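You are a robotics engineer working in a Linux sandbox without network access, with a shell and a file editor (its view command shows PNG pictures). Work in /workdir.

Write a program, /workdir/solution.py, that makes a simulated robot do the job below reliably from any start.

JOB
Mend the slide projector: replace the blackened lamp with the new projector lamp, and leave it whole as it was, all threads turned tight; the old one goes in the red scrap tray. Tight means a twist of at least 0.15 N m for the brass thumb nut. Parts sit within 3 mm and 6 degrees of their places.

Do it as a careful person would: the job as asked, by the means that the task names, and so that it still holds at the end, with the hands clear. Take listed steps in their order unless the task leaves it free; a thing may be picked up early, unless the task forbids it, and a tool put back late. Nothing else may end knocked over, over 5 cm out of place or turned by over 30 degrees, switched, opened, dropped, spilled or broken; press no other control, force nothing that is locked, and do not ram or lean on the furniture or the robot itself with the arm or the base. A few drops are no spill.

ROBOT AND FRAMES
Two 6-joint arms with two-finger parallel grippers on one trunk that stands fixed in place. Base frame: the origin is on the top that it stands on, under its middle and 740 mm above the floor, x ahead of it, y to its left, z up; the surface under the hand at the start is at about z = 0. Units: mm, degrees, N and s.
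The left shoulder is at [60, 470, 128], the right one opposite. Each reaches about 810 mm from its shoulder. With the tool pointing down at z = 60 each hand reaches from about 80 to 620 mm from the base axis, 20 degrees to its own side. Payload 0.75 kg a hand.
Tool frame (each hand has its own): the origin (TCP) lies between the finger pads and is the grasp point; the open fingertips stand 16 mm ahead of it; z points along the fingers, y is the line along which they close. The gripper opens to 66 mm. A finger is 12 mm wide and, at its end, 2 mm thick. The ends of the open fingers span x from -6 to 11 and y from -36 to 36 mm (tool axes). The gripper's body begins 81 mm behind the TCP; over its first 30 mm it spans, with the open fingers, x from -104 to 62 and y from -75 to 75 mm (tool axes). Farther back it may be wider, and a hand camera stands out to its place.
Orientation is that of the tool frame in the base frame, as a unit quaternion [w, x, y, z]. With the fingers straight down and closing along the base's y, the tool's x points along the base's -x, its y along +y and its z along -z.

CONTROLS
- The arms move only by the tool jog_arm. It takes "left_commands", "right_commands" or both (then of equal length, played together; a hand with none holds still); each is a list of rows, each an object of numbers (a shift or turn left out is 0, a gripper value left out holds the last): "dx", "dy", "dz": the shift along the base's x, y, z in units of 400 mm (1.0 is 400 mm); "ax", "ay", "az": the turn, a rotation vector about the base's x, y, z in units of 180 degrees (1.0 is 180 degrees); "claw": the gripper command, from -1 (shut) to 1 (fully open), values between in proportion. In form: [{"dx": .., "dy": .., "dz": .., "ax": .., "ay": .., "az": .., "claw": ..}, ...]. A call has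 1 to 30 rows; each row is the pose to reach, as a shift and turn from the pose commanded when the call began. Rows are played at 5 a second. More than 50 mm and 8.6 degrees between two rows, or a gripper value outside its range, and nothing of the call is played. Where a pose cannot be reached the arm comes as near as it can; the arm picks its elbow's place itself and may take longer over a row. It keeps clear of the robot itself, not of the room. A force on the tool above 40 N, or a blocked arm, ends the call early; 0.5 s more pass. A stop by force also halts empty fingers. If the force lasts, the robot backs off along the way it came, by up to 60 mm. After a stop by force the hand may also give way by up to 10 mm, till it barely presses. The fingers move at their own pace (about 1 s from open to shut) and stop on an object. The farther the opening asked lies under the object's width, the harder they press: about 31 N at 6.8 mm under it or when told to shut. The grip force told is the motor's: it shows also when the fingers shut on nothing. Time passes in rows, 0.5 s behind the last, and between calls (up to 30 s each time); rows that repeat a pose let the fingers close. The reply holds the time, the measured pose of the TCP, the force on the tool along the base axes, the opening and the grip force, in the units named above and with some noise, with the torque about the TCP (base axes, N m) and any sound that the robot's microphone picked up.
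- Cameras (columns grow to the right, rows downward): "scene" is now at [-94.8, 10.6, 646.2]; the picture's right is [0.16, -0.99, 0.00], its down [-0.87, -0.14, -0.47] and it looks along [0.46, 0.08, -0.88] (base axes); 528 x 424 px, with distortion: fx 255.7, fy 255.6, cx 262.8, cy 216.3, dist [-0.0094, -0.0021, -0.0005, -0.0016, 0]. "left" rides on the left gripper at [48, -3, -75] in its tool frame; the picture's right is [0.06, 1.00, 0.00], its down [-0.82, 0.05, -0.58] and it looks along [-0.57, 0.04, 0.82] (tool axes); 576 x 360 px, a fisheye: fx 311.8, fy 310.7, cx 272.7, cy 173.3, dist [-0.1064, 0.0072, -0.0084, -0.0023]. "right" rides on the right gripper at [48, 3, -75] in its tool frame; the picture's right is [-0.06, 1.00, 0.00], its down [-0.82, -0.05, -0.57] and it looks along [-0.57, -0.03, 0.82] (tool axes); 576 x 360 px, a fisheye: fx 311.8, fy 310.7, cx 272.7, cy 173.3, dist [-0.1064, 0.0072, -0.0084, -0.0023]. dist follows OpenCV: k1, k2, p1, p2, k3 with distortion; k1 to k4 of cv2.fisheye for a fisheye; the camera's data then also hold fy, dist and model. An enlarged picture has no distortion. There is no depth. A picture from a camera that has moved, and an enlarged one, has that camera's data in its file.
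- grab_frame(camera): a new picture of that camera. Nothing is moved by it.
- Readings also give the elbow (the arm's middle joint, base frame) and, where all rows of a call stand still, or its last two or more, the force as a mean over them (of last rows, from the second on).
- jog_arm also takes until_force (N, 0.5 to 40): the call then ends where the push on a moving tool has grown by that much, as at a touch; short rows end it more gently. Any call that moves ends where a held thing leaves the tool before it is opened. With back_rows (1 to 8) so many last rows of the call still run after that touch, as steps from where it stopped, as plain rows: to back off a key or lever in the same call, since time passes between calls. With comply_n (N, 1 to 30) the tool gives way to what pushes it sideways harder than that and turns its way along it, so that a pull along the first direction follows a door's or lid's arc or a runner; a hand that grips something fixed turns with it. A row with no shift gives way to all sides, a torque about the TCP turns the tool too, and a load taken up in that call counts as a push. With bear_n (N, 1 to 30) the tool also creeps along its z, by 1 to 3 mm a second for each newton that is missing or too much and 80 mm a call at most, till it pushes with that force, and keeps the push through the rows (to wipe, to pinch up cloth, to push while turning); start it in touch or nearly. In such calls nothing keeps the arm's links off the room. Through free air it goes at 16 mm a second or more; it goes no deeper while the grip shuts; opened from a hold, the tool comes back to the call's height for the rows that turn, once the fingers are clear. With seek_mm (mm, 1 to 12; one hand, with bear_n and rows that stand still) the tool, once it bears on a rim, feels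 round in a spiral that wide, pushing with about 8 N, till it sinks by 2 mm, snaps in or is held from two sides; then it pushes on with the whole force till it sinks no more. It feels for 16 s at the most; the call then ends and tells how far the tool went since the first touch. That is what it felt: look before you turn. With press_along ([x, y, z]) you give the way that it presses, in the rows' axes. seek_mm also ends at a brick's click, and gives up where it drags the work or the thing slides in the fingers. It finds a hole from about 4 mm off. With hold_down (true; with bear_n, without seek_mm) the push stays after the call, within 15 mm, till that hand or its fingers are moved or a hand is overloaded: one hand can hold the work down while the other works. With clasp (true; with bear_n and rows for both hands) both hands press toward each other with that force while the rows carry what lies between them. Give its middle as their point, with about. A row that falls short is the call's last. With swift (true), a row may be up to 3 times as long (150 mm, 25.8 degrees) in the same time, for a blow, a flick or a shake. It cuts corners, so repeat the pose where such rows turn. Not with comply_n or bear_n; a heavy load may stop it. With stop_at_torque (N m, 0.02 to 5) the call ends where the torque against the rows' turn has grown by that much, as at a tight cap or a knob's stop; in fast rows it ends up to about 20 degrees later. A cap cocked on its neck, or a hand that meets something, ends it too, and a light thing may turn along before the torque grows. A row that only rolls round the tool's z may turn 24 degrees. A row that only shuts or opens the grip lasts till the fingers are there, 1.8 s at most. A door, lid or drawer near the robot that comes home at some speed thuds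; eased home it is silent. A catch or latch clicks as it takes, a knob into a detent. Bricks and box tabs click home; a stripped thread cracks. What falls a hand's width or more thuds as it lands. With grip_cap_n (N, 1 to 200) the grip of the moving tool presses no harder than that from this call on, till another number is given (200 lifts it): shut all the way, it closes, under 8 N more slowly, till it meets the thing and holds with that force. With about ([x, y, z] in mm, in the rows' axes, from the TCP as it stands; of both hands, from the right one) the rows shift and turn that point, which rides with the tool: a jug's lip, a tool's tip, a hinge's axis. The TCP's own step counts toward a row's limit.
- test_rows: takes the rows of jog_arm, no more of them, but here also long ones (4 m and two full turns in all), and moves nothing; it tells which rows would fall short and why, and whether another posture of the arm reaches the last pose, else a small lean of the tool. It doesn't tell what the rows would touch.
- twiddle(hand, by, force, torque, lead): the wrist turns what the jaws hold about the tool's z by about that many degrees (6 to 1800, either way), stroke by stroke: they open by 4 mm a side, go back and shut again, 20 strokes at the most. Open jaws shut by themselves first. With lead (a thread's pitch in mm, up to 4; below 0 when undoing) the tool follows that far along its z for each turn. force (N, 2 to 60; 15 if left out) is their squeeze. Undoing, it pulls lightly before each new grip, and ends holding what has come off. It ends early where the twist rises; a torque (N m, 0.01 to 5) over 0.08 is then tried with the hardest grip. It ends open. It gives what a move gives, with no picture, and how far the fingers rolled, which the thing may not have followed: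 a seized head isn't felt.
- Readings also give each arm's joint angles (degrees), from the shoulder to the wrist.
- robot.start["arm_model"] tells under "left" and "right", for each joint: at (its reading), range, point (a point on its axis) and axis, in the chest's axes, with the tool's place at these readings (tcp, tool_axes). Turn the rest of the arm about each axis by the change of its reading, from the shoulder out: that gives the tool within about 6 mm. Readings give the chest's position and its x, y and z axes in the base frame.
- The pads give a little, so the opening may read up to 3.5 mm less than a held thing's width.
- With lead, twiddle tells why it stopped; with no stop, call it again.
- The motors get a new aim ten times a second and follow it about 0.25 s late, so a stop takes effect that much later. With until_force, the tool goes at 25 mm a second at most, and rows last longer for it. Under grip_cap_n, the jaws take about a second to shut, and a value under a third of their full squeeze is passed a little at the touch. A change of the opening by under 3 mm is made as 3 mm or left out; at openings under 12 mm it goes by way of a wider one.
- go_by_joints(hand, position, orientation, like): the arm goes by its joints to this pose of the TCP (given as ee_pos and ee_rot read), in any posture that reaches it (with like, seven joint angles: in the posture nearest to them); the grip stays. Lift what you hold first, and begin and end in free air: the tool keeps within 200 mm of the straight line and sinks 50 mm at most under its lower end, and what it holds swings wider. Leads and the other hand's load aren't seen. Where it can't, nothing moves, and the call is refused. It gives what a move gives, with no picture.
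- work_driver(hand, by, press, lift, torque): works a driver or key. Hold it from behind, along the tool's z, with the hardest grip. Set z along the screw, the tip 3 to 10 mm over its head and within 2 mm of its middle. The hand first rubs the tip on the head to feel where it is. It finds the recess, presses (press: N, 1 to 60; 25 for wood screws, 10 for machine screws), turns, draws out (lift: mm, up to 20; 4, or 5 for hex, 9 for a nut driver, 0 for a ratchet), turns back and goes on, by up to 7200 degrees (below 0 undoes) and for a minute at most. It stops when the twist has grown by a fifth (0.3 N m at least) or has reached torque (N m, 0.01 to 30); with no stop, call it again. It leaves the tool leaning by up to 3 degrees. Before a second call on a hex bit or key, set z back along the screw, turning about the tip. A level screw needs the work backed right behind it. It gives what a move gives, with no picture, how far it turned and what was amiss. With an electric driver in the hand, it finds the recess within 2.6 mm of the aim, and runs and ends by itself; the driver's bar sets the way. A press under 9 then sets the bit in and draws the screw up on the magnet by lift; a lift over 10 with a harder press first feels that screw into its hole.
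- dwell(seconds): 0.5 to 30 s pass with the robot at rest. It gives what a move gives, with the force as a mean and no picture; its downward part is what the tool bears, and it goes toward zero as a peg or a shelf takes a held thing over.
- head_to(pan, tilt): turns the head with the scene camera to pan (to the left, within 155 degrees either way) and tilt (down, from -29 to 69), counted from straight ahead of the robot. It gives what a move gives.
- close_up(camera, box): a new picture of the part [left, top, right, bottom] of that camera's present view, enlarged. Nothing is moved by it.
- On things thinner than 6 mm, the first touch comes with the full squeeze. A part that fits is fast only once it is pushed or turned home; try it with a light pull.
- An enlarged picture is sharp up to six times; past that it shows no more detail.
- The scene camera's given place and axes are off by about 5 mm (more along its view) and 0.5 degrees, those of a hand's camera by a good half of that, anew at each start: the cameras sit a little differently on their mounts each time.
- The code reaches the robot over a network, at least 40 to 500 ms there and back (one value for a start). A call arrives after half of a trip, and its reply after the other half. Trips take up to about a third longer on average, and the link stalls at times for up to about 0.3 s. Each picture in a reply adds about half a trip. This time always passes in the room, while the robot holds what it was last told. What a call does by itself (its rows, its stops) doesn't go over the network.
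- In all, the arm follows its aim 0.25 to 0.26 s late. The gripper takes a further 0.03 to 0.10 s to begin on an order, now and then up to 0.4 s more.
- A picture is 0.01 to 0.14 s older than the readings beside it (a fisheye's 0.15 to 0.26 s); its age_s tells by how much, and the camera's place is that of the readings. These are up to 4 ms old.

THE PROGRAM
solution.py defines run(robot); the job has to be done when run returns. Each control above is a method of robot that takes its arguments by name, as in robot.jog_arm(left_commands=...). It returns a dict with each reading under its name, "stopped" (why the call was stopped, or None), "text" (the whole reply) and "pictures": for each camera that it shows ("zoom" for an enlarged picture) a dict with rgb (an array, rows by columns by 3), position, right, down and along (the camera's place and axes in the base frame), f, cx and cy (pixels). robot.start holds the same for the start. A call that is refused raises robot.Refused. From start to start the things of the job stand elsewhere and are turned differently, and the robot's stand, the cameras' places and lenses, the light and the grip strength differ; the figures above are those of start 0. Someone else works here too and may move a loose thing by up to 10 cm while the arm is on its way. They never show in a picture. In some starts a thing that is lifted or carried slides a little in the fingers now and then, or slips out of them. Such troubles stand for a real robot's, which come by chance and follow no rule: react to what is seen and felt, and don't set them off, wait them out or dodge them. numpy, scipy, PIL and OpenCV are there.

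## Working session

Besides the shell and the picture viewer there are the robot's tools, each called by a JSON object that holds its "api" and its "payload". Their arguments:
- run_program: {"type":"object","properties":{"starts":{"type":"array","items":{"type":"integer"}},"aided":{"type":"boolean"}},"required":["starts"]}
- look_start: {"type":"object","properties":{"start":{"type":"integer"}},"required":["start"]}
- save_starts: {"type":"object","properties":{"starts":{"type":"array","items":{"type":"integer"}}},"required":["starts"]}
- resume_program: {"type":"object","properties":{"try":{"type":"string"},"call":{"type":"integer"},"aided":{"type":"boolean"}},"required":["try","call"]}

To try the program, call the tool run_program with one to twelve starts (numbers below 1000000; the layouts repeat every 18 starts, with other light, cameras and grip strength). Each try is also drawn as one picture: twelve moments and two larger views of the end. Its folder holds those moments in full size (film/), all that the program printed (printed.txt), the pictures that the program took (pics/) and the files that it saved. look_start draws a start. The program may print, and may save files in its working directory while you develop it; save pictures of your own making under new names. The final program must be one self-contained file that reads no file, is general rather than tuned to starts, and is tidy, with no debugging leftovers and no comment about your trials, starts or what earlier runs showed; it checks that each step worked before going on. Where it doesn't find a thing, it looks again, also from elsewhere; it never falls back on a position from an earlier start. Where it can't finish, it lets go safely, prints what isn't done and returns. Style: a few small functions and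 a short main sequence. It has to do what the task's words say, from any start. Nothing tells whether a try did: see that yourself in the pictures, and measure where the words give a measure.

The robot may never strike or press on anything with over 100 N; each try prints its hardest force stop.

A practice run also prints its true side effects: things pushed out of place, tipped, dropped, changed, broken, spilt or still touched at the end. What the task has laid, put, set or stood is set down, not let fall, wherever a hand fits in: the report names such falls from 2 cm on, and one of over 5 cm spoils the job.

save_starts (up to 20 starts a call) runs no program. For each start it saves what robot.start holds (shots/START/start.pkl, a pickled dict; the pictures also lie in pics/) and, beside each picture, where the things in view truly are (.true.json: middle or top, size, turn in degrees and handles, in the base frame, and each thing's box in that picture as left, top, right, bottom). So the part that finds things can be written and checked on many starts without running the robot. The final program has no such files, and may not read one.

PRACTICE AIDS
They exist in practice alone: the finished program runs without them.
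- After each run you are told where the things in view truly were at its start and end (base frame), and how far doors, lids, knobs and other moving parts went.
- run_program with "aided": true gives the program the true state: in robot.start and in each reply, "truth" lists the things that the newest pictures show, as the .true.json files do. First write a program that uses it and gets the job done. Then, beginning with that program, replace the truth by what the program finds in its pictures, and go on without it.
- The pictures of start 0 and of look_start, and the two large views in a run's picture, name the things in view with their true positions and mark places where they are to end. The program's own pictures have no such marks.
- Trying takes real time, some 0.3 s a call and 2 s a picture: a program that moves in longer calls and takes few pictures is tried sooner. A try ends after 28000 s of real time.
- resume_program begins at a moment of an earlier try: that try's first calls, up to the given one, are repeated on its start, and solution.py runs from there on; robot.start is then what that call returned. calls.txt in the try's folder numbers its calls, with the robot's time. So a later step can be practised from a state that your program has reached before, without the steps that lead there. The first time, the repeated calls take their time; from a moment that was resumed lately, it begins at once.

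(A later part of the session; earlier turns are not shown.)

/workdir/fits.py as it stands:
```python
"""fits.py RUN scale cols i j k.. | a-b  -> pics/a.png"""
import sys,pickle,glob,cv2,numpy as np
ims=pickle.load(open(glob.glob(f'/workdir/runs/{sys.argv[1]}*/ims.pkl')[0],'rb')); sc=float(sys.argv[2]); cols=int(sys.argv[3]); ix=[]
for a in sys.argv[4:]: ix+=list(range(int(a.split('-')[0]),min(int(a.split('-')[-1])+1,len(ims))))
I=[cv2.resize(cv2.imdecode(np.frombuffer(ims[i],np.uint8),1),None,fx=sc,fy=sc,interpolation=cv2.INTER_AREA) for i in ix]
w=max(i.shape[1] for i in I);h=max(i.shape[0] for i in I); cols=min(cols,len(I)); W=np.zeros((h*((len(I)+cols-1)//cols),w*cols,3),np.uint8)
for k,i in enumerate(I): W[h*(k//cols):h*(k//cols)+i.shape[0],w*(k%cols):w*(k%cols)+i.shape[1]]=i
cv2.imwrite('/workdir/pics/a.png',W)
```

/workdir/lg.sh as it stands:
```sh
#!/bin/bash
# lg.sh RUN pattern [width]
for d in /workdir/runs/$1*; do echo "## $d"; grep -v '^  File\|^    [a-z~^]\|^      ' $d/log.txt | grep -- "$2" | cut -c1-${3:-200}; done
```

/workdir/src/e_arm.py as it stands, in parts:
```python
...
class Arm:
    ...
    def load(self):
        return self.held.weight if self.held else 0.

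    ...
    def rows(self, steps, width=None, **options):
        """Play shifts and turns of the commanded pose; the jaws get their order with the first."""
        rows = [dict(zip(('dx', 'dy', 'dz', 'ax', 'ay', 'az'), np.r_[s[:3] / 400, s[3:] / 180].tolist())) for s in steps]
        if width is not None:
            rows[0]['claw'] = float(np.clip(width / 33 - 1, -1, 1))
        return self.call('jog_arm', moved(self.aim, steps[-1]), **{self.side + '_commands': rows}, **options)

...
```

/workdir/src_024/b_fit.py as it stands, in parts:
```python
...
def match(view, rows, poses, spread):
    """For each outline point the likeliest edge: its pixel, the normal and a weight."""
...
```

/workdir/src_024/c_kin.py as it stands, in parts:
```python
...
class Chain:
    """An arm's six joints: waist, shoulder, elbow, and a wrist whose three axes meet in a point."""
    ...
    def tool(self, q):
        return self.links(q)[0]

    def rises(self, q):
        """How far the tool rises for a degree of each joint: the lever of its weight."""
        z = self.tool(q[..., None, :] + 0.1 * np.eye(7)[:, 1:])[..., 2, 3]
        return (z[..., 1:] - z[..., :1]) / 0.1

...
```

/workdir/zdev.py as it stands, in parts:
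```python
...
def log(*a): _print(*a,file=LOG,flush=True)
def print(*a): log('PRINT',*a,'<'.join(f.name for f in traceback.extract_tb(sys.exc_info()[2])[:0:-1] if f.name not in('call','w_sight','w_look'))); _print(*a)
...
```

{"api": "run_program", "payload": {"starts": [26,22,23,24,25,28], "aided": true}}

```text
start 26: the program ran to its end; ended at 872 s after 643 calls; force stops 0; side effects: none; picture: runs/028_start26/film.png
truly, at the start (base frame, mm): slide projector middle [291.0, 11.0, 87.0], turned 102.0 degrees; lamp hood middle [304.0, -53.0, 107.0], turned 102.0 degrees; new projector lamp middle [316.0, 172.0, 16.0], turned -130.0 degrees; brass thumb nut middle [341.0, -46.0, 178.0], turned 102.0 degrees; brass thumb nut middle [267.0, -61.0, 178.0], turned 102.0 degrees; scrap top [41.0, -166.0, 4.0], turned 72.0 degrees; red scrap tray middle [41.0, -166.0, 15.0], turned 72.0 degrees; spare lamp parts board middle [442.0, 297.0, 11.0], turned 18.0 degrees
truly, at the end (base frame, mm): slide projector middle [291.0, 11.0, 87.0], turned 102.0 degrees; lamp hood middle [304.0, -52.0, 106.0], turned 101.0 degrees; new projector lamp middle [304.0, -54.0, 79.0], turned -122.0 degrees; brass thumb nut middle [341.0, -46.0, 178.0], turned 138.0 degrees; brass thumb nut middle [267.0, -61.0, 178.0], turned 146.0 degrees; blackened lamp middle [38.0, -169.0, 20.0], turned 148.0 degrees; scrap top [41.0, -166.0, 4.0], turned 73.0 degrees; spare lamp parts board middle [442.0, 297.0, 11.0], turned 18.0 degrees
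truly, parts that move: toaster browning dial turns from 0 (shut) to 250 (open) degrees: 100 at the start, 100 to 100 on the way, 100 at the end
Done.

start 22: the program ran to its end; ended at 1026 s after 661 calls; force stops 0; side effects: none; picture: runs/028_start22/film.png
truly, at the start (base frame, mm): slide projector middle [184.0, 91.0, 87.0], turned 38.0 degrees; lamp hood middle [132.0, 50.0, 107.0], turned 38.0 degrees; new projector lamp middle [353.0, 182.0, 24.0], turned 56.0 degrees; brass thumb nut middle [156.0, 21.0, 178.0], turned 38.0 degrees; brass thumb nut middle [109.0, 80.0, 178.0], turned 38.0 degrees; scrap top [-4.0, -202.0, 4.0], turned 49.0 degrees; spare lamp parts board middle [352.0, 226.0, 11.0], turned 33.0 degrees
truly, at the end (base frame, mm): slide projector middle [184.0, 92.0, 87.0], turned 38.0 degrees; lamp hood middle [133.0, 51.0, 106.0], turned 38.0 degrees; new projector lamp middle [132.0, 51.0, 79.0], turned 157.0 degrees; brass thumb nut middle [155.0, 21.0, 178.0], turned 84.0 degrees; brass thumb nut middle [108.0, 81.0, 178.0], turned 80.0 degrees; blackened lamp middle [-6.0, -198.0, 20.0], turned 139.0 degrees; scrap top [-4.0, -202.0, 4.0], turned 49.0 degrees; spare lamp parts board middle [352.0, 226.0, 11.0], turned 33.0 degrees
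truly, parts that move: toaster browning dial turns from 0 (shut) to 250 (open) degrees: 100 at the start, 100 to 100 on the way, 100 at the end
Done.

start 23: the program ran to its end; ended at 916 s after 718 calls; force stops 0; side effects: none; picture: runs/028_start23/film.png
truly, at the start (base frame, mm): slide projector middle [229.0, 52.0, 87.0], turned -129.0 degrees; lamp hood middle [270.0, 104.0, 107.0], turned -129.0 degrees; new projector lamp middle [174.0, -249.0, 22.0], turned -133.0 degrees; brass thumb nut middle [241.0, 127.0, 178.0], turned -129.0 degrees; brass thumb nut middle [300.0, 80.0, 178.0], turned -129.0 degrees; scrap top [154.0, 310.0, 4.0], turned -72.0 degrees; red scrap tray middle [154.0, 310.0, 15.0], turned -72.0 degrees; spare lamp parts board middle [226.0, -279.0, 11.0], turned -96.0 degrees; projector leaflet middle [497.0, 395.0, 133.0], turned -87.0 degrees
truly, at the end (base frame, mm): slide projector middle [226.0, 58.0, 87.0], turned -126.0 degrees; lamp hood middle [265.0, 110.0, 106.0], turned -126.0 degrees; new projector lamp middle [265.0, 111.0, 79.0], turned -67.0 degrees; brass thumb nut middle [234.0, 133.0, 178.0], turned -85.0 degrees; brass thumb nut middle [296.0, 89.0, 178.0], turned 92.0 degrees; blackened lamp middle [154.0, 324.0, 20.0], turned -13.0 degrees; scrap top [154.0, 310.0, 4.0], turned -72.0 degrees; projector leaflet middle [497.0, 395.0, 133.0], turned -87.0 degrees; spare lamp parts board middle [226.0, -279.0, 11.0], turned -96.0 degrees; red scrap tray middle [154.0, 310.0, 15.0], turned -72.0 degrees
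truly, parts that move: toaster cancel button slides from 0 (shut) to 2 (open) mm: -0 at the start, -0 to -0 on the way, -0 at the end
Trouble: the new lamp does not sit right
Trouble: the new lamp does not sit right
Done.

start 24: the program ran to its end; ended at 598 s after 463 calls; force stops 0; side effects: none; picture: runs/028_start24/film.png
truly, at the start (base frame, mm): slide projector middle [221.0, -26.0, 87.0], turned -120.0 degrees; lamp hood middle [254.0, 31.0, 107.0], turned -120.0 degrees; new projector lamp middle [275.0, -318.0, 24.0], turned 139.0 degrees; brass thumb nut middle [222.0, 50.0, 178.0], turned -120.0 degrees; brass thumb nut middle [287.0, 12.0, 178.0], turned -120.0 degrees; scrap top [203.0, 387.0, 4.0], turned -119.0 degrees; spare lamp parts board middle [243.0, -279.0, 11.0], turned -103.0 degrees; red scrap tray middle [203.0, 387.0, 15.0], turned -119.0 degrees
truly, at the end (base frame, mm): slide projector middle [220.0, -24.0, 87.0], turned -119.0 degrees; lamp chimney middle [117.0, 58.0, 50.0], turned -89.0 degrees; copper heat baffle middle [-3.0, 161.0, 9.0], turned -110.0 degrees; lamp hood middle [335.0, 278.0, 73.0], turned -88.0 degrees; new projector lamp middle [194.0, 201.0, 44.0], turned -57.0 degrees; brass thumb nut middle [295.0, 160.0, 16.0], turned -34.0 degrees; brass thumb nut middle [136.0, 122.0, 16.0], turned -61.0 degrees; blackened lamp middle [215.0, 387.0, 20.0], turned -12.0 degrees; scrap top [203.0, 387.0, 4.0], turned -119.0 degrees; red scrap tray middle [203.0, 387.0, 15.0], turned -119.0 degrees; projector leaflet middle [540.0, 409.0, 133.0], turned -90.0 degrees; spare lamp parts board middle [243.0, -279.0, 11.0], turned -103.0 degrees
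truly, parts that move: toaster browning dial turns from 0 (shut) to 250 (open) degrees: 100 at the start, 100 to 100 on the way, 100 at the end
Trouble: the new lamp does not sit right
Trouble: the lamp does not snap in
Trouble: the lamp does not snap in
Trouble: the lamp does not snap in
Not done: fit the new lamp, fit the chimney, fit the heat baffle, fit the hood, fit the thumb nut, fit the thumb nut, draw back

start 25: the program ran to its end; ended at 930 s after 656 calls; force stops 0; side effects: none; picture: runs/028_start25/film.png
truly, at the start (base frame, mm): slide projector middle [258.0, 19.0, 87.0], turned -130.0 degrees; lamp hood middle [300.0, 70.0, 107.0], turned -130.0 degrees; new projector lamp middle [165.0, -312.0, 24.0], turned 67.0 degrees; brass thumb nut middle [270.0, 94.0, 178.0], turned -130.0 degrees; brass thumb nut middle [329.0, 46.0, 178.0], turned -130.0 degrees; scrap top [105.0, 289.0, 4.0], turned -129.0 degrees; projector leaflet middle [469.0, 402.0, 133.0], turned -95.0 degrees; red scrap tray middle [105.0, 289.0, 15.0], turned -129.0 degrees; spare lamp parts board middle [145.0, -270.0, 11.0], turned -101.0 degrees
truly, at the end (base frame, mm): slide projector middle [258.0, 19.0, 87.0], turned -130.0 degrees; lamp hood middle [300.0, 69.0, 106.0], turned -130.0 degrees; new projector lamp middle [300.0, 70.0, 79.0], turned -70.0 degrees; brass thumb nut middle [271.0, 94.0, 178.0], turned -83.0 degrees; brass thumb nut middle [329.0, 46.0, 178.0], turned 139.0 degrees; blackened lamp middle [111.0, 286.0, 20.0], turned -53.0 degrees; scrap top [105.0, 289.0, 4.0], turned -129.0 degrees; projector leaflet middle [469.0, 402.0, 133.0], turned -95.0 degrees; spare lamp parts board middle [145.0, -270.0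, 11.0], turned -102.0 degrees; red scrap tray middle [105.0, 289.0, 15.0], turned -129.0 degrees
Done.

start 28: the program ran to its end; ended at 891 s after 603 calls; force stops 0; side effects: none; picture: runs/028_start28/film.png
truly, at the start (base frame, mm): slide projector middle [189.0, -67.0, 87.0], turned 69.0 degrees; lamp hood middle [166.0, -128.0, 107.0], turned 69.0 degrees; new projector lamp middle [203.0, 292.0, 24.0], turned 88.0 degrees; brass thumb nut middle [202.0, -142.0, 178.0], turned 69.0 degrees; brass thumb nut middle [131.0, -115.0, 178.0], turned 69.0 degrees; scrap top [224.0, -307.0, 4.0], turned 59.0 degrees; red scrap tray middle [224.0, -307.0, 15.0], turned 59.0 degrees; spare lamp parts board middle [202.0, 247.0, 11.0], turned 107.0 degrees
truly, at the end (base frame, mm): slide projector middle [189.0, -67.0, 87.0], turned 69.0 degrees; lamp hood middle [166.0, -127.0, 106.0], turned 69.0 degrees; new projector lamp middle [166.0, -129.0, 79.0], turned 81.0 degrees; brass thumb nut middle [202.0, -142.0, 178.0], turned 117.0 degrees; brass thumb nut middle [130.0, -115.0, 178.0], turned 111.0 degrees; blackened lamp middle [210.0, -309.0, 20.0], turned 13.0 degrees; scrap top [224.0, -307.0, 4.0], turned 59.0 degrees; red scrap tray middle [224.0, -307.0, 15.0], turned 59.0 degrees; toaster browning dial middle [320.0, -732.0, 38.0], turned to 100.0 degrees (shut 0.0, open 250.0); spare lamp parts board middle [202.0, 247.0, 11.0], turned 107.0 degrees; toaster cancel button middle [380.0, -735.0, 38.0], slid to -0.0 (shut 0.0, open 2.0); toaster lever middle [350.0, -841.0, 126.0], slid to -0.0 (shut 0.0, open 76.0)
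truly, parts that move: toaster browning dial turns from 0 (shut) to 250 (open) degrees: 100 at the start, 100 to 100 on the way, 100 at the end; toaster cancel button slides from 0 (shut) to 2 (open) mm: -0 at the start, -0 to -0 on the way, -0 at the end; toaster lever slides from 0 (shut) to 76 (open) mm: -0 at the start, -0 to -0 on the way, -0 at the end
Done.
```

```bash
cd /workdir; ./lg.sh 028 'TIGHTEN\|MISFIT new\|MISFIT hood\|PRINT\|REFUSED\|END' 130; awk '/STEP 7/,/STEP 8/' runs/028_start24/log.txt | grep -n 'lower_in\|seat\|misfit\|MISFIT\|PRINT' | cut -c1-200 | head -70
```

```text
## /workdir/runs/028_start22
MISFIT new lamp [0.7 0.4] [-0.03  0.13  2.14  0.39  0.01 39.77]
MISFIT hood [1.2 0.3] [ 0.6  -0.68 -0.07  0.02  0.28 -0.02]
TIGHTEN 0.243
TIGHTEN 0.262
PRINT Done. 
END t 1026.1 cpu 18
## /workdir/runs/028_start23
MISFIT new lamp [1.6 4.4] [ 2.3   3.93  3.74  3.81 -2.15 -0.05]
PRINT Trouble: the new lamp does not sit right put_on
MISFIT new lamp [2.8 5.9] [ 3.25  6.44  2.31  5.3  -2.55 -0.11]
PRINT Trouble: the new lamp does not sit right put_on
MISFIT new lamp [1.6 3.5] [ 1.78  3.74  2.32  3.21 -1.42 -0.02]
MISFIT hood [1.2 0.3] [ 0.31  1.08 -0.11  0.1   0.3   0.07]
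TIGHTEN 0.25
TIGHTEN 0.265
PRINT Done. 
END t 916.1 cpu 22
## /workdir/runs/028_start24
REFUSED go_by_joints it found no way there; nothing moved swing<swing<put
REFUSED go_by_joints it found no way there; nothing moved swing<swing<swing
REFUSED go_by_joints it found no way there; nothing moved swing<swing<swing
MISFIT new lamp [2.1 4.3] [ 4.09  3.26  2.78  2.85 -3.24 -0.37]
PRINT Trouble: the new lamp does not sit right put_on
PRINT Trouble: the lamp does not snap in seat<put_on
PRINT Trouble: the lamp does not snap in seat<put_on
PRINT Trouble: the lamp does not snap in seat<put_on
PRINT Not done: fit the new lamp, fit the chimney, fit the heat baffle, fit the hood, fit the thumb nut, fit the thumb nut, draw b
END t 598.3 cpu 18
## /workdir/runs/028_start25
MISFIT new lamp [0.8 0.4] [ 0.06  0.05  2.57  0.41 -0.16 -0.1 ]
MISFIT hood [1.2 0.2] [0.38 1.07 0.29 0.07 0.13 0.03]
TIGHTEN 0.272
TIGHTEN 0.247
PRINT Done. 
END t 929.6 cpu 23
## /workdir/runs/028_start26
REFUSED go_by_joints it found no way there; nothing moved swing<swing<swing
REFUSED go_by_joints it found no way there; nothing moved swing<swing<swing
REFUSED go_by_joints it found no way there; nothing moved swing<swing<swing
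MISFIT new lamp [0.7 0.5] [ 0.07  0.19  2.21  0.45 -0.21  0.12]
MISFIT hood [0.4 0.2] [-0.06  0.46  0.06  0.07  0.13  0.1 ]
TIGHTEN 0.223
TIGHTEN 0.297
PRINT Done. 
END t 871.8 cpu 26
## /workdir/runs/028_start28
REFUSED go_by_joints it found no way there; nothing moved swing<swing<put
MISFIT new lamp [0.7 0.3] [ 0.04  0.01  2.19  0.27 -0.15 -0.16]
MISFIT hood [1.4 0.2] [ 1.03  0.54 -0.29  0.11  0.18  0.08]
TIGHTEN 0.242
TIGHTEN 0.255
PRINT Done. 
END t 891.2 cpu 20
57:432.6 l swing<swing<lower_in P[  0.6   5.2 262.1] ln[0.2 1.1] j6 16 lag F[-4.1, 9.1, -0.9] Mz-0.05 w30.6/24.7  
58:437.6 l go<lower_in<seat P[ -0.    4.1 131.5] ln[0.6 1.2] j6 17 lag[ 1.7 -0.9 13.7  0. ] F[2.4, -6.2, 0.7] Mz-0.02 w30.6/24.3  
59:  FIT60 l sight<lower_in<seat 0.88 n377 0.1s cam [-0.  -1.   0.7 -0.3 -0.  -0. ] | new lamp 0.94 [ 0.2 -0.2  1.1  0.1 -0.5 -0. ]
60:438.7 l go<settle<lower_in P[  0.3   3.6 127.4] ln[0.1 0.3] j6 16 lag[ 2.6 -4.1  9.9 -0.2] F[-3.3, 8.0, -0.2] Mz0.06 w30.6/24.4  
61:439.5 l go<settle<lower_in P[  1.2   4.7 127.3] ln[0.3 0.6] j6 16 lag[ 1.9 -3.7 20.6 -0.1] F[1.4, -2.9, 0.4] Mz-0.04 w30.6/24.6  
62:440.3 l go<settle<lower_in P[  1.3   3.9 127.6] ln[0.4 0.3] j6 16 lag[ 2.1 -3.3 21.3 -0.1] F[0.8, -0.9, 0.0] Mz0.03 w30.6/24.8  
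63:441.1 l go<settle<lower_in P[  0.5   4.  128. ] ln[0.2 0.4] j6 16 lag[ 0.6 -1.3 17.4  0.3] F[2.8, -6.7, 0.4] Mz-0.01 w30.6/24.8  
64:441.9 l go<settle<lower_in P[  0.9   3.6 128.1] ln[0.2 0.4] j6 16 lag[-1.5 -2.5 18.   0. ] F[2.1, -4.8, 0.3] Mz-0.03 w30.6/25.0  
65:443.0 l go<feel<lower_in P[  1.8   3.2 126.3] ln[0.4 0.5] j6 16 lag[-0.8 -2.  15.8 -0.1] F[4.0, -7.0, 0.0] Mz-0.04 w30.6/24.3  
66:444.6 l go<feel<lower_in P[  1.5   4.5 123.3] ln[0.6 0.6] j6 16 lag[2.3 0.1 4.9 0.1] F[-0.2, -0.2, 3.0] Mz0.06 w30.6/24.6  
67:445.6 l go<feel<lower_in P[  1.4   4.  122.3] ln[0.6 0.4] j6 16 lag[-1.2 -2.1  4.8  0. ] F[0.2, -0.1, 2.5] Mz-0.05 w30.6/24.4  
68:446.4 l go<seat<put_on P[  1.4   4.  122.1] ln[0.6 0.4] j6 16 lag[-1.2 -2.1  5.   0. ] F[0.5, 0.0, 2.4] Mz-0.03 w30.6/24.3  
69:447.2 l go<feel<seat P[  1.4   4.  121.8] ln[0.6 0.4] j6 16 lag[-1.2 -2.1  4.5  0. ] F[0.0, 0.3, 1.5] Mz-0.02 w30.6/24.6  
70:448.3 l go<feel<seat P[  1.1   4.1 118.9] ln[0.4 0.4] j6 16 lag[-1.5 -2.3  4.3  0. ] F[0.0, 1.5, 1.2] Mz-0.07 w30.6/25.0  
71:449.1 l go<feel<seat P[  1.5   3.9 118.1] ln[0.4 0.4] j6 16 lag[-1.1 -2.1  3.5  0. ] F[-0.3, -0.7, 2.1] Mz-0.08 w30.6/24.8  
72:449.9 l go<feel<seat P[  1.6   3.9 117.7] ln[0.3 0.5] j6 16 lag[-1.  -2.   1.8  0. ] F[0.3, -0.4, 8.9] Mz-0.05 w30.6/24.5  
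73:450.9 l go<feel<seat P[  1.8   5.  117.5] ln[0.5 0.9] j6 16 lag[-1.7 -1.1 -1.8  0. ] F[1.9, -1.9, 12.8] Mz-0.07 w30.6/24.5  
74:451.9 l go<feel<seat P[  2.    5.5 117.4] ln[0.7 1.3] j6 16 lag[-2.1 -0.7 -4.1  0.1] F[1.1, -0.6, 15.2] Mz-0.01 w30.6/24.4  
75:452.9 l go<feel<seat P[  2.4   6.3 117.3] ln[0.9 1.5] j6 16 lag[-2.4  0.1 -6.5  0.1] F[1.8, -0.7, 14.5] Mz-0.04 w30.6/24.1  
76:453.9 l go<feel<seat P[  2.1   5.9 117. ] ln[1.1 1.9] j6 16 lag[-2.3 -0.4 -8.7  0.1] F[-0.2, 1.4, 17.5] Mz-0.03 w30.6/25.0  ['heard: snap']
77:454.9 l go<seat<put_on P[  1.8   5.  116.7] ln[1.  1.6] j6 16 lag[-0.1 -3.   6.   0. ] F[-1.1, 3.4, 3.5] Mz-0.05 w30.6/24.6  
78:456.3 l jaws<let_go<seat P[  1.8   4.9 116.7] ln[1.  1.6] j6 16 lag[-0. -3.  6.  0.] F[0.1, 0.3, -0.2] Mz0.0 w44.5/0.1  
79:457.9 l go<let_go<seat P[  1.4   4.8 155.8] ln[1.1 1.5] j6 16 lag[-0.7 -2.1 22.3 -0.1] F[0.3, -0.5, -2.8] Mz-0.05 w44.5/0.1  
80:  FIT61 l sight<misfit<misfit 0.84 n782 0.1s cam [-0.1 -0.8  1.2 -0.2 -0.  -0. ] | new lamp 0.81 [-1.1 -0.2  1.5 -3.2 -0.2 -0.4]
81:MISFIT new lamp [2.1 4.3] [ 4.09  3.26  2.78  2.85 -3.24 -0.37]
82:PRINT Trouble: the new lamp does not sit right put_on
109:483.5 l swing<swing<lower_in P[  1.6   0.6 270.5] ln[3.9 3.8] j6 16 lag F[4.5, -11.3, 4.0] Mz0.07 w30.6/25.2  
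110:488.7 l go<lower_in<seat P[ -1.    0.5 141.1] ln[4.3 4.4] j6 16 lag[ 2.5 -0.5 10.5 -0.2] F[1.5, -4.3, 1.3] Mz0.04 w30.4/25.5  
111:  FIT66 l sight<lower_in<seat 0.79 n763 0.1s cam [ 0.8  1.5  2.8 -0.1 -0.7  0.8] | new lamp 0.94 [ 0.6 -0.1  1.9  0.7 -0.8 -0.1]
112:489.8 l go<settle<lower_in P[  0.3   3.2 133.5] ln[2.8 3.3] j6 17 lag[-0.4 -5.7 10.3 -0.3] F[-3.0, 6.7, -2.3] Mz-0.08 w30.4/24.8  
113:490.6 l go<settle<lower_in P[  0.1   2.  130.8] ln[2.8 3.2] j6 16 lag[-2.9 -2.1 17.2 -0.7] F[3.5, -7.6, 0.3] Mz0.01 w30.4/25.3  
114:491.4 l go<settle<lower_in P[  1.1   1.7 133.3] ln[3.1 3.1] j6 16 lag[-0.4 -5.4 22.3 -0.3] F[0.6, -0.5, -3.8] Mz0.01 w30.4/24.7  
115:492.2 l go<settle<lower_in P[  2.    1.8 134.6] ln[3.2 3.3] j6 16 lag[ 1.  -3.9 20.8  0.3] F[0.7, -1.9, -2.6] Mz-0.03 w30.4/24.6  
116:493.2 l go<settle<lower_in P[ -0.8   1.7 131.8] ln[2.7 3.1] j6 16 lag[ 2.9 -0.2  6.1  0.7] F[-0.2, 0.8, 0.9] Mz0.0 w30.4/24.7  
117:494.2 l go<feel<lower_in P[  0.3   2.4 128.9] ln[2.9 3. ] j6 16 lag[ 2.1 -0.5  5.2  0.6] F[-0.6, 0.7, 1.3] Mz-0.04 w30.4/25.2  
118:495.0 l go<feel<lower_in P[  0.2   2.1 128. ] ln[2.9 3.1] j6 17 lag[ 2.1 -0.9  4.4  0.4] F[0.5, 0.1, 3.9] Mz-0.06 w30.4/25.2  
119:495.8 l go<feel<lower_in P[  0.3   2.4 126.5] ln[2.8 3.2] j6 17 lag[ 1.7 -0.8  4.6 -0.2] F[-0.7, 0.8, 2.1] Mz-0.01 w30.4/25.6  
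120:496.6 l go<seat<put_on P[  0.3   2.4 126.3] ln[2.8 3.2] j6 17 lag[ 1.6 -0.8  4.9 -0.2] F[-0.8, -0.6, 2.0] Mz0.0 w30.4/25.0  
121:497.4 l go<feel<seat P[  0.2   2.5 126.1] ln[2.8 3.2] j6 17 lag[ 1.5 -0.8  4.7 -0.2] F[0.0, 0.7, 2.4] Mz0.02 w30.4/25.0  
122:498.5 l go<feel<seat P[  0.2   2.5 122.4] ln[2.8 3.2] j6 17 lag[ 1.4 -0.9  4.2 -0.2] F[0.8, 1.0, 4.2] Mz-0.01 w30.4/25.4  
123:499.3 l go<feel<seat P[  0.4   3.  122. ] ln[2.9 3.3] j6 17 lag[ 0.9 -0.5  2.7 -0.3] F[1.2, -2.9, 9.9] Mz-0.04 w30.6/24.6  
124:500.3 l go<feel<seat P[  0.4   3.5 121.7] ln[3.2 3.8] j6 17 lag[ 0.3 -0.4 -0.1 -0.3] F[1.4, -3.7, 12.1] Mz0.02 w30.4/24.7  
125:501.3 l go<feel<seat P[  0.5   3.7 121.8] ln[3.3 3.9] j6 17 lag[-0.3 -0.4 -2.6 -0.3] F[-0.3, -0.9, 11.2] Mz0.03 w30.4/25.0  
126:502.3 l go<feel<seat P[  0.9   4.4 121.6] ln[3.5 4.1] j6 16 lag[-4.1 -1.2 -4.9 -0.7] F[1.1, -2.0, 14.2] Mz0.03 w30.6/24.8  
127:503.4 l go<feel<seat P[  1.4   4.8 121.6] ln[3.6 4.6] j6 16 lag[-4.2 -0.6 -7.4 -0.5] F[-0.6, 1.8, 15.6] Mz0.02 w30.6/24.6  
128:504.4 l go<feel<seat P[  1.6   5.3 121.7] ln[3.8 4.7] j6 16 lag[-4.3 -0.  -9.9 -0.5] F[1.0, 0.7, 17.8] Mz0.06 w30.6/24.7  
129:505.4 l go<feel<seat P[  1.6   5.9 121.7] ln[3.8 5. ] j6 16 lag[ -5.    0.1 -12.4  -0.5] F[0.1, 2.2, 18.2] Mz0.02 w30.6/24.9  
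130:506.5 l go<feel<seat P[  1.7   6.1 121.6] ln[4.1 5.5] j6 16 lag[ -5.1   0.3 -14.8  -0.5] F[1.6, 0.5, 20.7] Mz0.02 w30.6/25.5  
131:PRINT Trouble: the lamp does not snap in seat<put_on
133:514.1 l swing<swing<lower_in P[  2.1   2.1 271.3] ln[3.1 3.8] j6 17 lag F[-4.0, 8.6, -6.1] Mz0.03 w30.6/24.7  
134:519.1 l go<lower_in<seat P[  0.8   2.4 146. ] ln[3.4 4. ] j6 17 lag[ 2.1  0.8  6.8 -0.1] F[1.2, -1.6, 1.4] Mz0.09 w30.6/25.3  
135:  FIT67 l sight<lower_in<seat 0.77 n777 0.1s cam [ 0.5  0.9  1.3  0.1 -0.4  0.3] | new lamp 0.74 [-1.   0.1  1.2 -0.6  3.5  0.1]
136:520.2 l go<settle<lower_in P[ -0.4   0.4 130.9] ln[4.3 5.7] j6 17 lag[-2.  -1.6 15.2 -0.1] F[4.9, -7.6, 0.6] Mz-0.05 w30.6/24.6  
137:521.0 l go<settle<lower_in P[ -0.4  -0.4 131.2] ln[4.3 5.9] j6 17 lag[-1.5 -1.9 16.4  0.1] F[3.3, -5.2, -1.0] Mz-0.05 w30.6/24.6  
138:521.8 l go<settle<lower_in P[  0.4   0.1 132.2] ln[4.6 6.2] j6 17 lag[-2.  -1.3 16.7  0.1] F[2.8, -7.7, 0.1] Mz0.02 w30.6/25.3  
139:522.6 l go<settle<lower_in P[ -0.6  -1.8 132.6] ln[4.4 5.7] j6 17 lag[-1.  -1.5 17.1  0. ] F[1.5, -5.8, -2.4] Mz-0.02 w30.6/24.6  
140:523.5 l go<settle<lower_in P[  0.3   1.  135.4] ln[4.6 6.6] j6 17 lag[ 0.9 -5.1 22.3  0.1] F[0.5, -0.4, -3.8] Mz-0.03 w30.6/25.0  
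141:524.9 l go<feel<lower_in P[ -1.    0.  132.1] ln[4.7 6.5] j6 17 lag[ 1.7 -0.3 16.1  0.1] F[3.2, -7.4, 0.4] Mz0.05 w30.6/24.9  
142:526.5 l go<feel<lower_in P[ -1.    0.5 131.2] ln[4.9 6.5] j6 17 lag[ 2.1 -2.   4.8  0.7] F[-1.9, 2.1, 2.7] Mz-0.07 w30.6/25.1  
143:527.7 l go<feel<lower_in P[  0.    2.1 130.4] ln[5.1 6.9] j6 18 lag[-3.8 -0.6  0.4 -0.3] F[2.5, -1.9, 4.7] Mz-0.05 w30.6/25.3  
144:529.3 l go<lower_in<seat P[ -0.1   0.4 138.6] ln[4.8 6.6] j6 17 lag[-1.  -5.  21.4 -0.4] F[0.2, 0.0, -3.4] Mz0.0 w30.6/24.8  
145:  FIT68 l sight<lower_in<seat 0.85 n750 0.1s cam [ 0.1 -0.3  1.2  0.1 -0.1  0.1] | new lamp 0.98 [ 1.2 -0.1 -1.2  0.4  4.7 -0.1]
146:530.4 l go<settle<lower_in P[  0.6   0.3 133.1] ln[ 6.  10.5] j6 19 lag[-1.9 -0.8 15.7 -0.1] F[3.5, -7.2, -0.8] Mz-0.05 w30.6/25.3  
147:531.2 l go<settle<lower_in P[  0.5   0.5 133.1] ln[ 5.9 10.9] j6 19 lag[-2.1 -0.4 15.7 -0.1] F[4.2, -6.6, 0.0] Mz-0.04 w30.6/24.5  
148:532.1 l go<settle<lower_in P[ -0.6   0.5 133.2] ln[ 6.  10.8] j6 19 lag[ 1.4  0.9 15.7  0.2] F[1.9, -7.0, -0.6] Mz0.04 w30.6/24.9  
149:533.9 l go<feel<lower_in P[ -0.8  -1.6 128.5] ln[ 5.7 10.5] j6 19 lag[-1.1 -2.8  5.8 -0.1] F[-0.1, 1.3, 1.2] Mz-0.06 w30.6/25.1  
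150:534.9 l go<feel<lower_in P[ -1.4  -0.6 126.7] ln[ 5.9 10.6] j6 19 lag[ 2.4 -0.7  4.6  0.1] F[-1.0, -0.1, 1.6] Mz0.08 w30.6/24.9  
151:535.9 l go<feel<lower_in P[ -0.9  -0.2 124.5] ln[ 6.  10.8] j6 19 lag[-2.3 -2.2  4.1 -0.1] F[0.9, -1.6, 1.7] Mz-0.04 w30.6/25.1  
152:537.0 l go<seat<put_on P[ -0.5  -0.4 124.4] ln[ 5.9 10.8] j6 19 lag[ 0.  -6.5 11.7 -0.1] F[-2.0, 5.9, -2.0] Mz-0.07 w30.6/25.6  
153:538.6 l go<feel<seat P[ -0.4  -0.4 121.5] ln[ 5.7 11. ] j6 19 lag[-1.8 -1.8  4.4 -0.4] F[0.7, 0.9, 1.4] Mz0.05 w30.6/25.2  
```

```bash
cd /workdir && cat > t12.py <<'E'
from off import *
import re
for run in sorted(glob.glob('runs/02[78]_*')):
    Q=pickle.load(open(run+'/q.pkl','rb')); L=[l for l in open(run+'/log.txt') if re.match(r'[0-9.]+ [lr] ',l)]
    if len(Q)<100: continue
    assert len(Q)==len(L)
    st=pickle.load(open(run+'/start.pkl','rb')); ch={s:Chain(st,s) for s in('left','right')}
    side=max(('left','right'),key=lambda s:sum(x[0]==s for x in Q)); c=ch[side]; rows=[]
    for x,l in zip(Q,L):
        if x[0]!=side or x[7] or not x[1].startswith('go'): continue
        F=np.array(eval(re.search(r'F(\[.*?\])',l).group(1))); q=x[3]
        J=(c.tool(q+0.01*np.eye(6))[:,:3,3]-c.tool(q)[:3,3])/np.radians(0.01)/1000
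        rows.append((J@F,x[4]-q,c.rises(q)/np.radians(300)))
    tau,lag,lev=(np.array(k) for k in zip(*rows)); out=[]
    for j in (0,1,2,4):
        A=np.c_[tau[:,j],lev[:,j],np.ones(len(tau))]; k=np.linalg.lstsq(A,lag[:,j],rcond=None)[0]; out.append((round(float(-57.3/k[0])),round(float(np.std(A@k-lag[:,j])),2)))
    print(run,out)
E
python3 t12.py; awk '/STEP 7/,/STEP 8/' runs/028_start24/log.txt | sed -n 83,108p | cut -c1-220
```

```text
runs/027_start2 [(143, 0.19), (265, 0.52), (215, 0.28), (-1339, 0.26)]
runs/027_start3 [(81, 0.25), (227, 0.45), (208, 0.25), (-5378, 0.27)]
runs/027_start9 [(134, 0.2), (226, 0.47), (206, 0.26), (3710, 0.26)]
runs/028_start22 [(118, 0.21), (247, 0.52), (224, 0.27), (-1964, 0.27)]
runs/028_start23 [(83, 0.27), (291, 0.49), (198, 0.27), (-846, 0.27)]
runs/028_start24 [(137, 0.22), (294, 0.6), (220, 0.35), (-844, 0.31)]
runs/028_start25 [(108, 0.24), (297, 0.61), (204, 0.34), (-640, 0.3)]
runs/028_start26 [(139, 0.23), (294, 0.63), (253, 0.34), (-1920, 0.31)]
runs/028_start28 [(137, 0.2), (226, 0.37), (187, 0.24), (1746, 0.27)]
459.2 l jaws<recover<<module> P[  1.5   4.7 156.5] ln[1.  1.6] j6 16 lag[-0.4 -2.4 20.8 -0.1] F[0.2, 0.2, -3.1] Mz-0.02 w54.6/0.1  
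460.6 l go<recover<<module> P[  0.9   4.1 189.6] ln[1.  1.5] j6 16 lag[-1.2 -1.2 23.3  0. ] F[-0.9, 0.2, -2.7] Mz0.01 w54.6/0.0  
461.7 l jaws<grip<pick P[  1.4   4.7 191.8] ln[1.2 1.8] j6 16 lag[-1.5 -0.4 21.1  0. ] F[2.2, -4.8, -0.5] Mz-0.02 w45.6/0.0  
462.7 l go<reach<grip P[ -3.3   1.1 178.9] ln[3.2 2.7] j6 15 lag[-0.4  2.4 16.3  0. ] F[3.2, -8.9, 1.3] Mz0.06 w45.6/0.1  
  FIT62 l sight<measure<grip 0.82 n812 0.1s cam [-0.2  0.6 -0.6 -0.1  0.   0. ] | new lamp 0.83 [-0.1 -0.3  0.4 -0.8  0.   0.1]
463.8 l jaws<grip<pick P[ -3.1   1.1 179.6] ln[3.3 2.8] j6 15 lag[-0.3  2.3 16.4  0. ] F[3.9, -8.8, 2.2] Mz0.07 w45.6/0.0  
465.0 l go<reach<grip P[ -1.3   1.1 147.5] ln[4.3 3.4] j6 15 lag[-2.5 -0.9 14.3 -0.2] F[2.9, -7.4, 0.8] Mz-0.02 w45.6/0.1  
  FIT63 l sight<measure<grip 0.80 n813 0.1s cam [-0.1  0.3 -0.8 -0.1  0.  -0. ] | new lamp 0.85 [ 0.3  0.3 -0.6  0.8 -0.5  0.4]
466.1 l go<settle<grip P[ -1.6   0.7 145.5] ln[3.3 3.4] j6 16 lag[-0.9 -4.9  9.4 -0. ] F[-2.2, 7.2, -1.7] Mz-0.03 w45.6/0.0  
466.9 l go<settle<grip P[ -1.2   0.4 145.1] ln[3.1 3.1] j6 16 lag[-0.8 -4.8  9.1 -0.1] F[-3.6, 7.4, -2.9] Mz-0.04 w45.6/0.0  
467.9 l go<feel<grip P[  0.8   1.3 138.8] ln[3.3 3.6] j6 16 lag[-1.5 -1.2  3.3 -0.1] F[0.3, -0.9, 2.1] Mz-0.04 w45.6/0.0  
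468.9 l go<feel<grip P[  0.4   1.8 129.1] ln[3.  3.5] j6 16 lag[-1.4 -1.8  4.  -0.5] F[0.8, -0.5, 2.3] Mz0.06 w45.6/0.0  
469.7 l go<feel<grip P[  1.7   3.  119.9] ln[3.  3.5] j6 16 lag[-1.7 -1.   4.4 -0.5] F[1.0, -1.2, 2.5] Mz0.05 w45.6/0.1  
470.5 l go<settle<grip P[  1.9   2.6 118.5] ln[3.  3.4] j6 16 lag[ 2.4  0.7 16.8  0.1] F[3.1, -6.9, 0.1] Mz0.07 w45.6/0.0  
471.4 l go<settle<grip P[  0.2   2.4 119.2] ln[3.  3.4] j6 16 lag[ 1.7 -0.  16.   0.2] F[3.4, -8.9, 0.0] Mz0.1 w45.6/0.0  
472.6 l jaws<grasp<grip P[  0.3   1.9 119.2] ln[3.2 3.3] j6 16 lag[ 2.2 -0.1 16.   0.2] F[3.5, -6.8, 0.2] Mz-0.06 w30.6/25.1  
473.4 l jaws<grasp<grip P[  0.3   1.8 119.2] ln[3.2 3.3] j6 16 lag[ 2.2 -0.2 16.   0.2] F[2.8, -7.3, 0.0] Mz-0.02 w30.6/25.1  
475.2 l go<lift_out<pick P[ -0.7  -1.8 119.4] ln[2.8 2.3] j6 16 lag[ 6.3 -5.9 30.6  0.1] F[-3.4, 3.8, -17.3] Mz0.25 w30.6/24.9  
476.0 l go<settle<lift_out P[ -0.7  -2.  119.5] ln[2.7 2.2] j6 16 lag[ 6.9 -5.8 30.5 -0.1] F[-3.7, 3.8, -16.5] Mz0.2 w30.6/25.5  
476.8 l go<settle<lift_out P[  0.8  -2.3 122.4] ln[2.7 2.4] j6 16 lag[ 9.1 -5.7 31.5 -0. ] F[-5.0, 5.6, -19.3] Mz0.12 w30.6/24.8  
477.8 l go<settle<lift_out P[  0.7   5.7 135.7] ln[3.6 4.3] j6 15 lag[ 3.9 -2.7 21.   0.1] F[1.4, -1.9, -2.0] Mz0.08 w30.6/25.3  ['heard: pop']
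481.7 l go<lift_out<pick P[  1.2   0.9 273.4] ln[3.6 3.6] j6 16 lag[-1.1 -1.3  9.4 -0. ] F[-3.7, 9.1, -6.3] Mz-0.03 w30.6/25.5  
  FIT64 l look<lift_out<pick 0.63 n295 0.0s  | new lamp 0.74 [-0.6  0.1  0.5  0.   3.2 -0.2]
  FIT65 l look<look<lift_out 0.86 n251 0.5s  | new lamp 0.96 [-0.2  0.5  0.5 -2.3  4.7  0.2]
   -> new lamp [258.   31.2 235. ] axis [-0.   -0.01  1.  ] yaw -121 inhand [ 0.3 -0.  66.4] [ 0.07  0.06 -1.  ] err [-4.  -2.2 -2. ]
   -> new lamp [258.   31.2 235. ] axis [-0.   -0.01  1.  ] yaw -121 inhand [ 0.3 -0.  66.4] [ 0.07  0.06 -1.  ] err [-4.  -2.2 -2. ]
```

```bash
cd /workdir && python3 fits.py 028_start24 0.8 3 60-65
```

```text
(no output)
```

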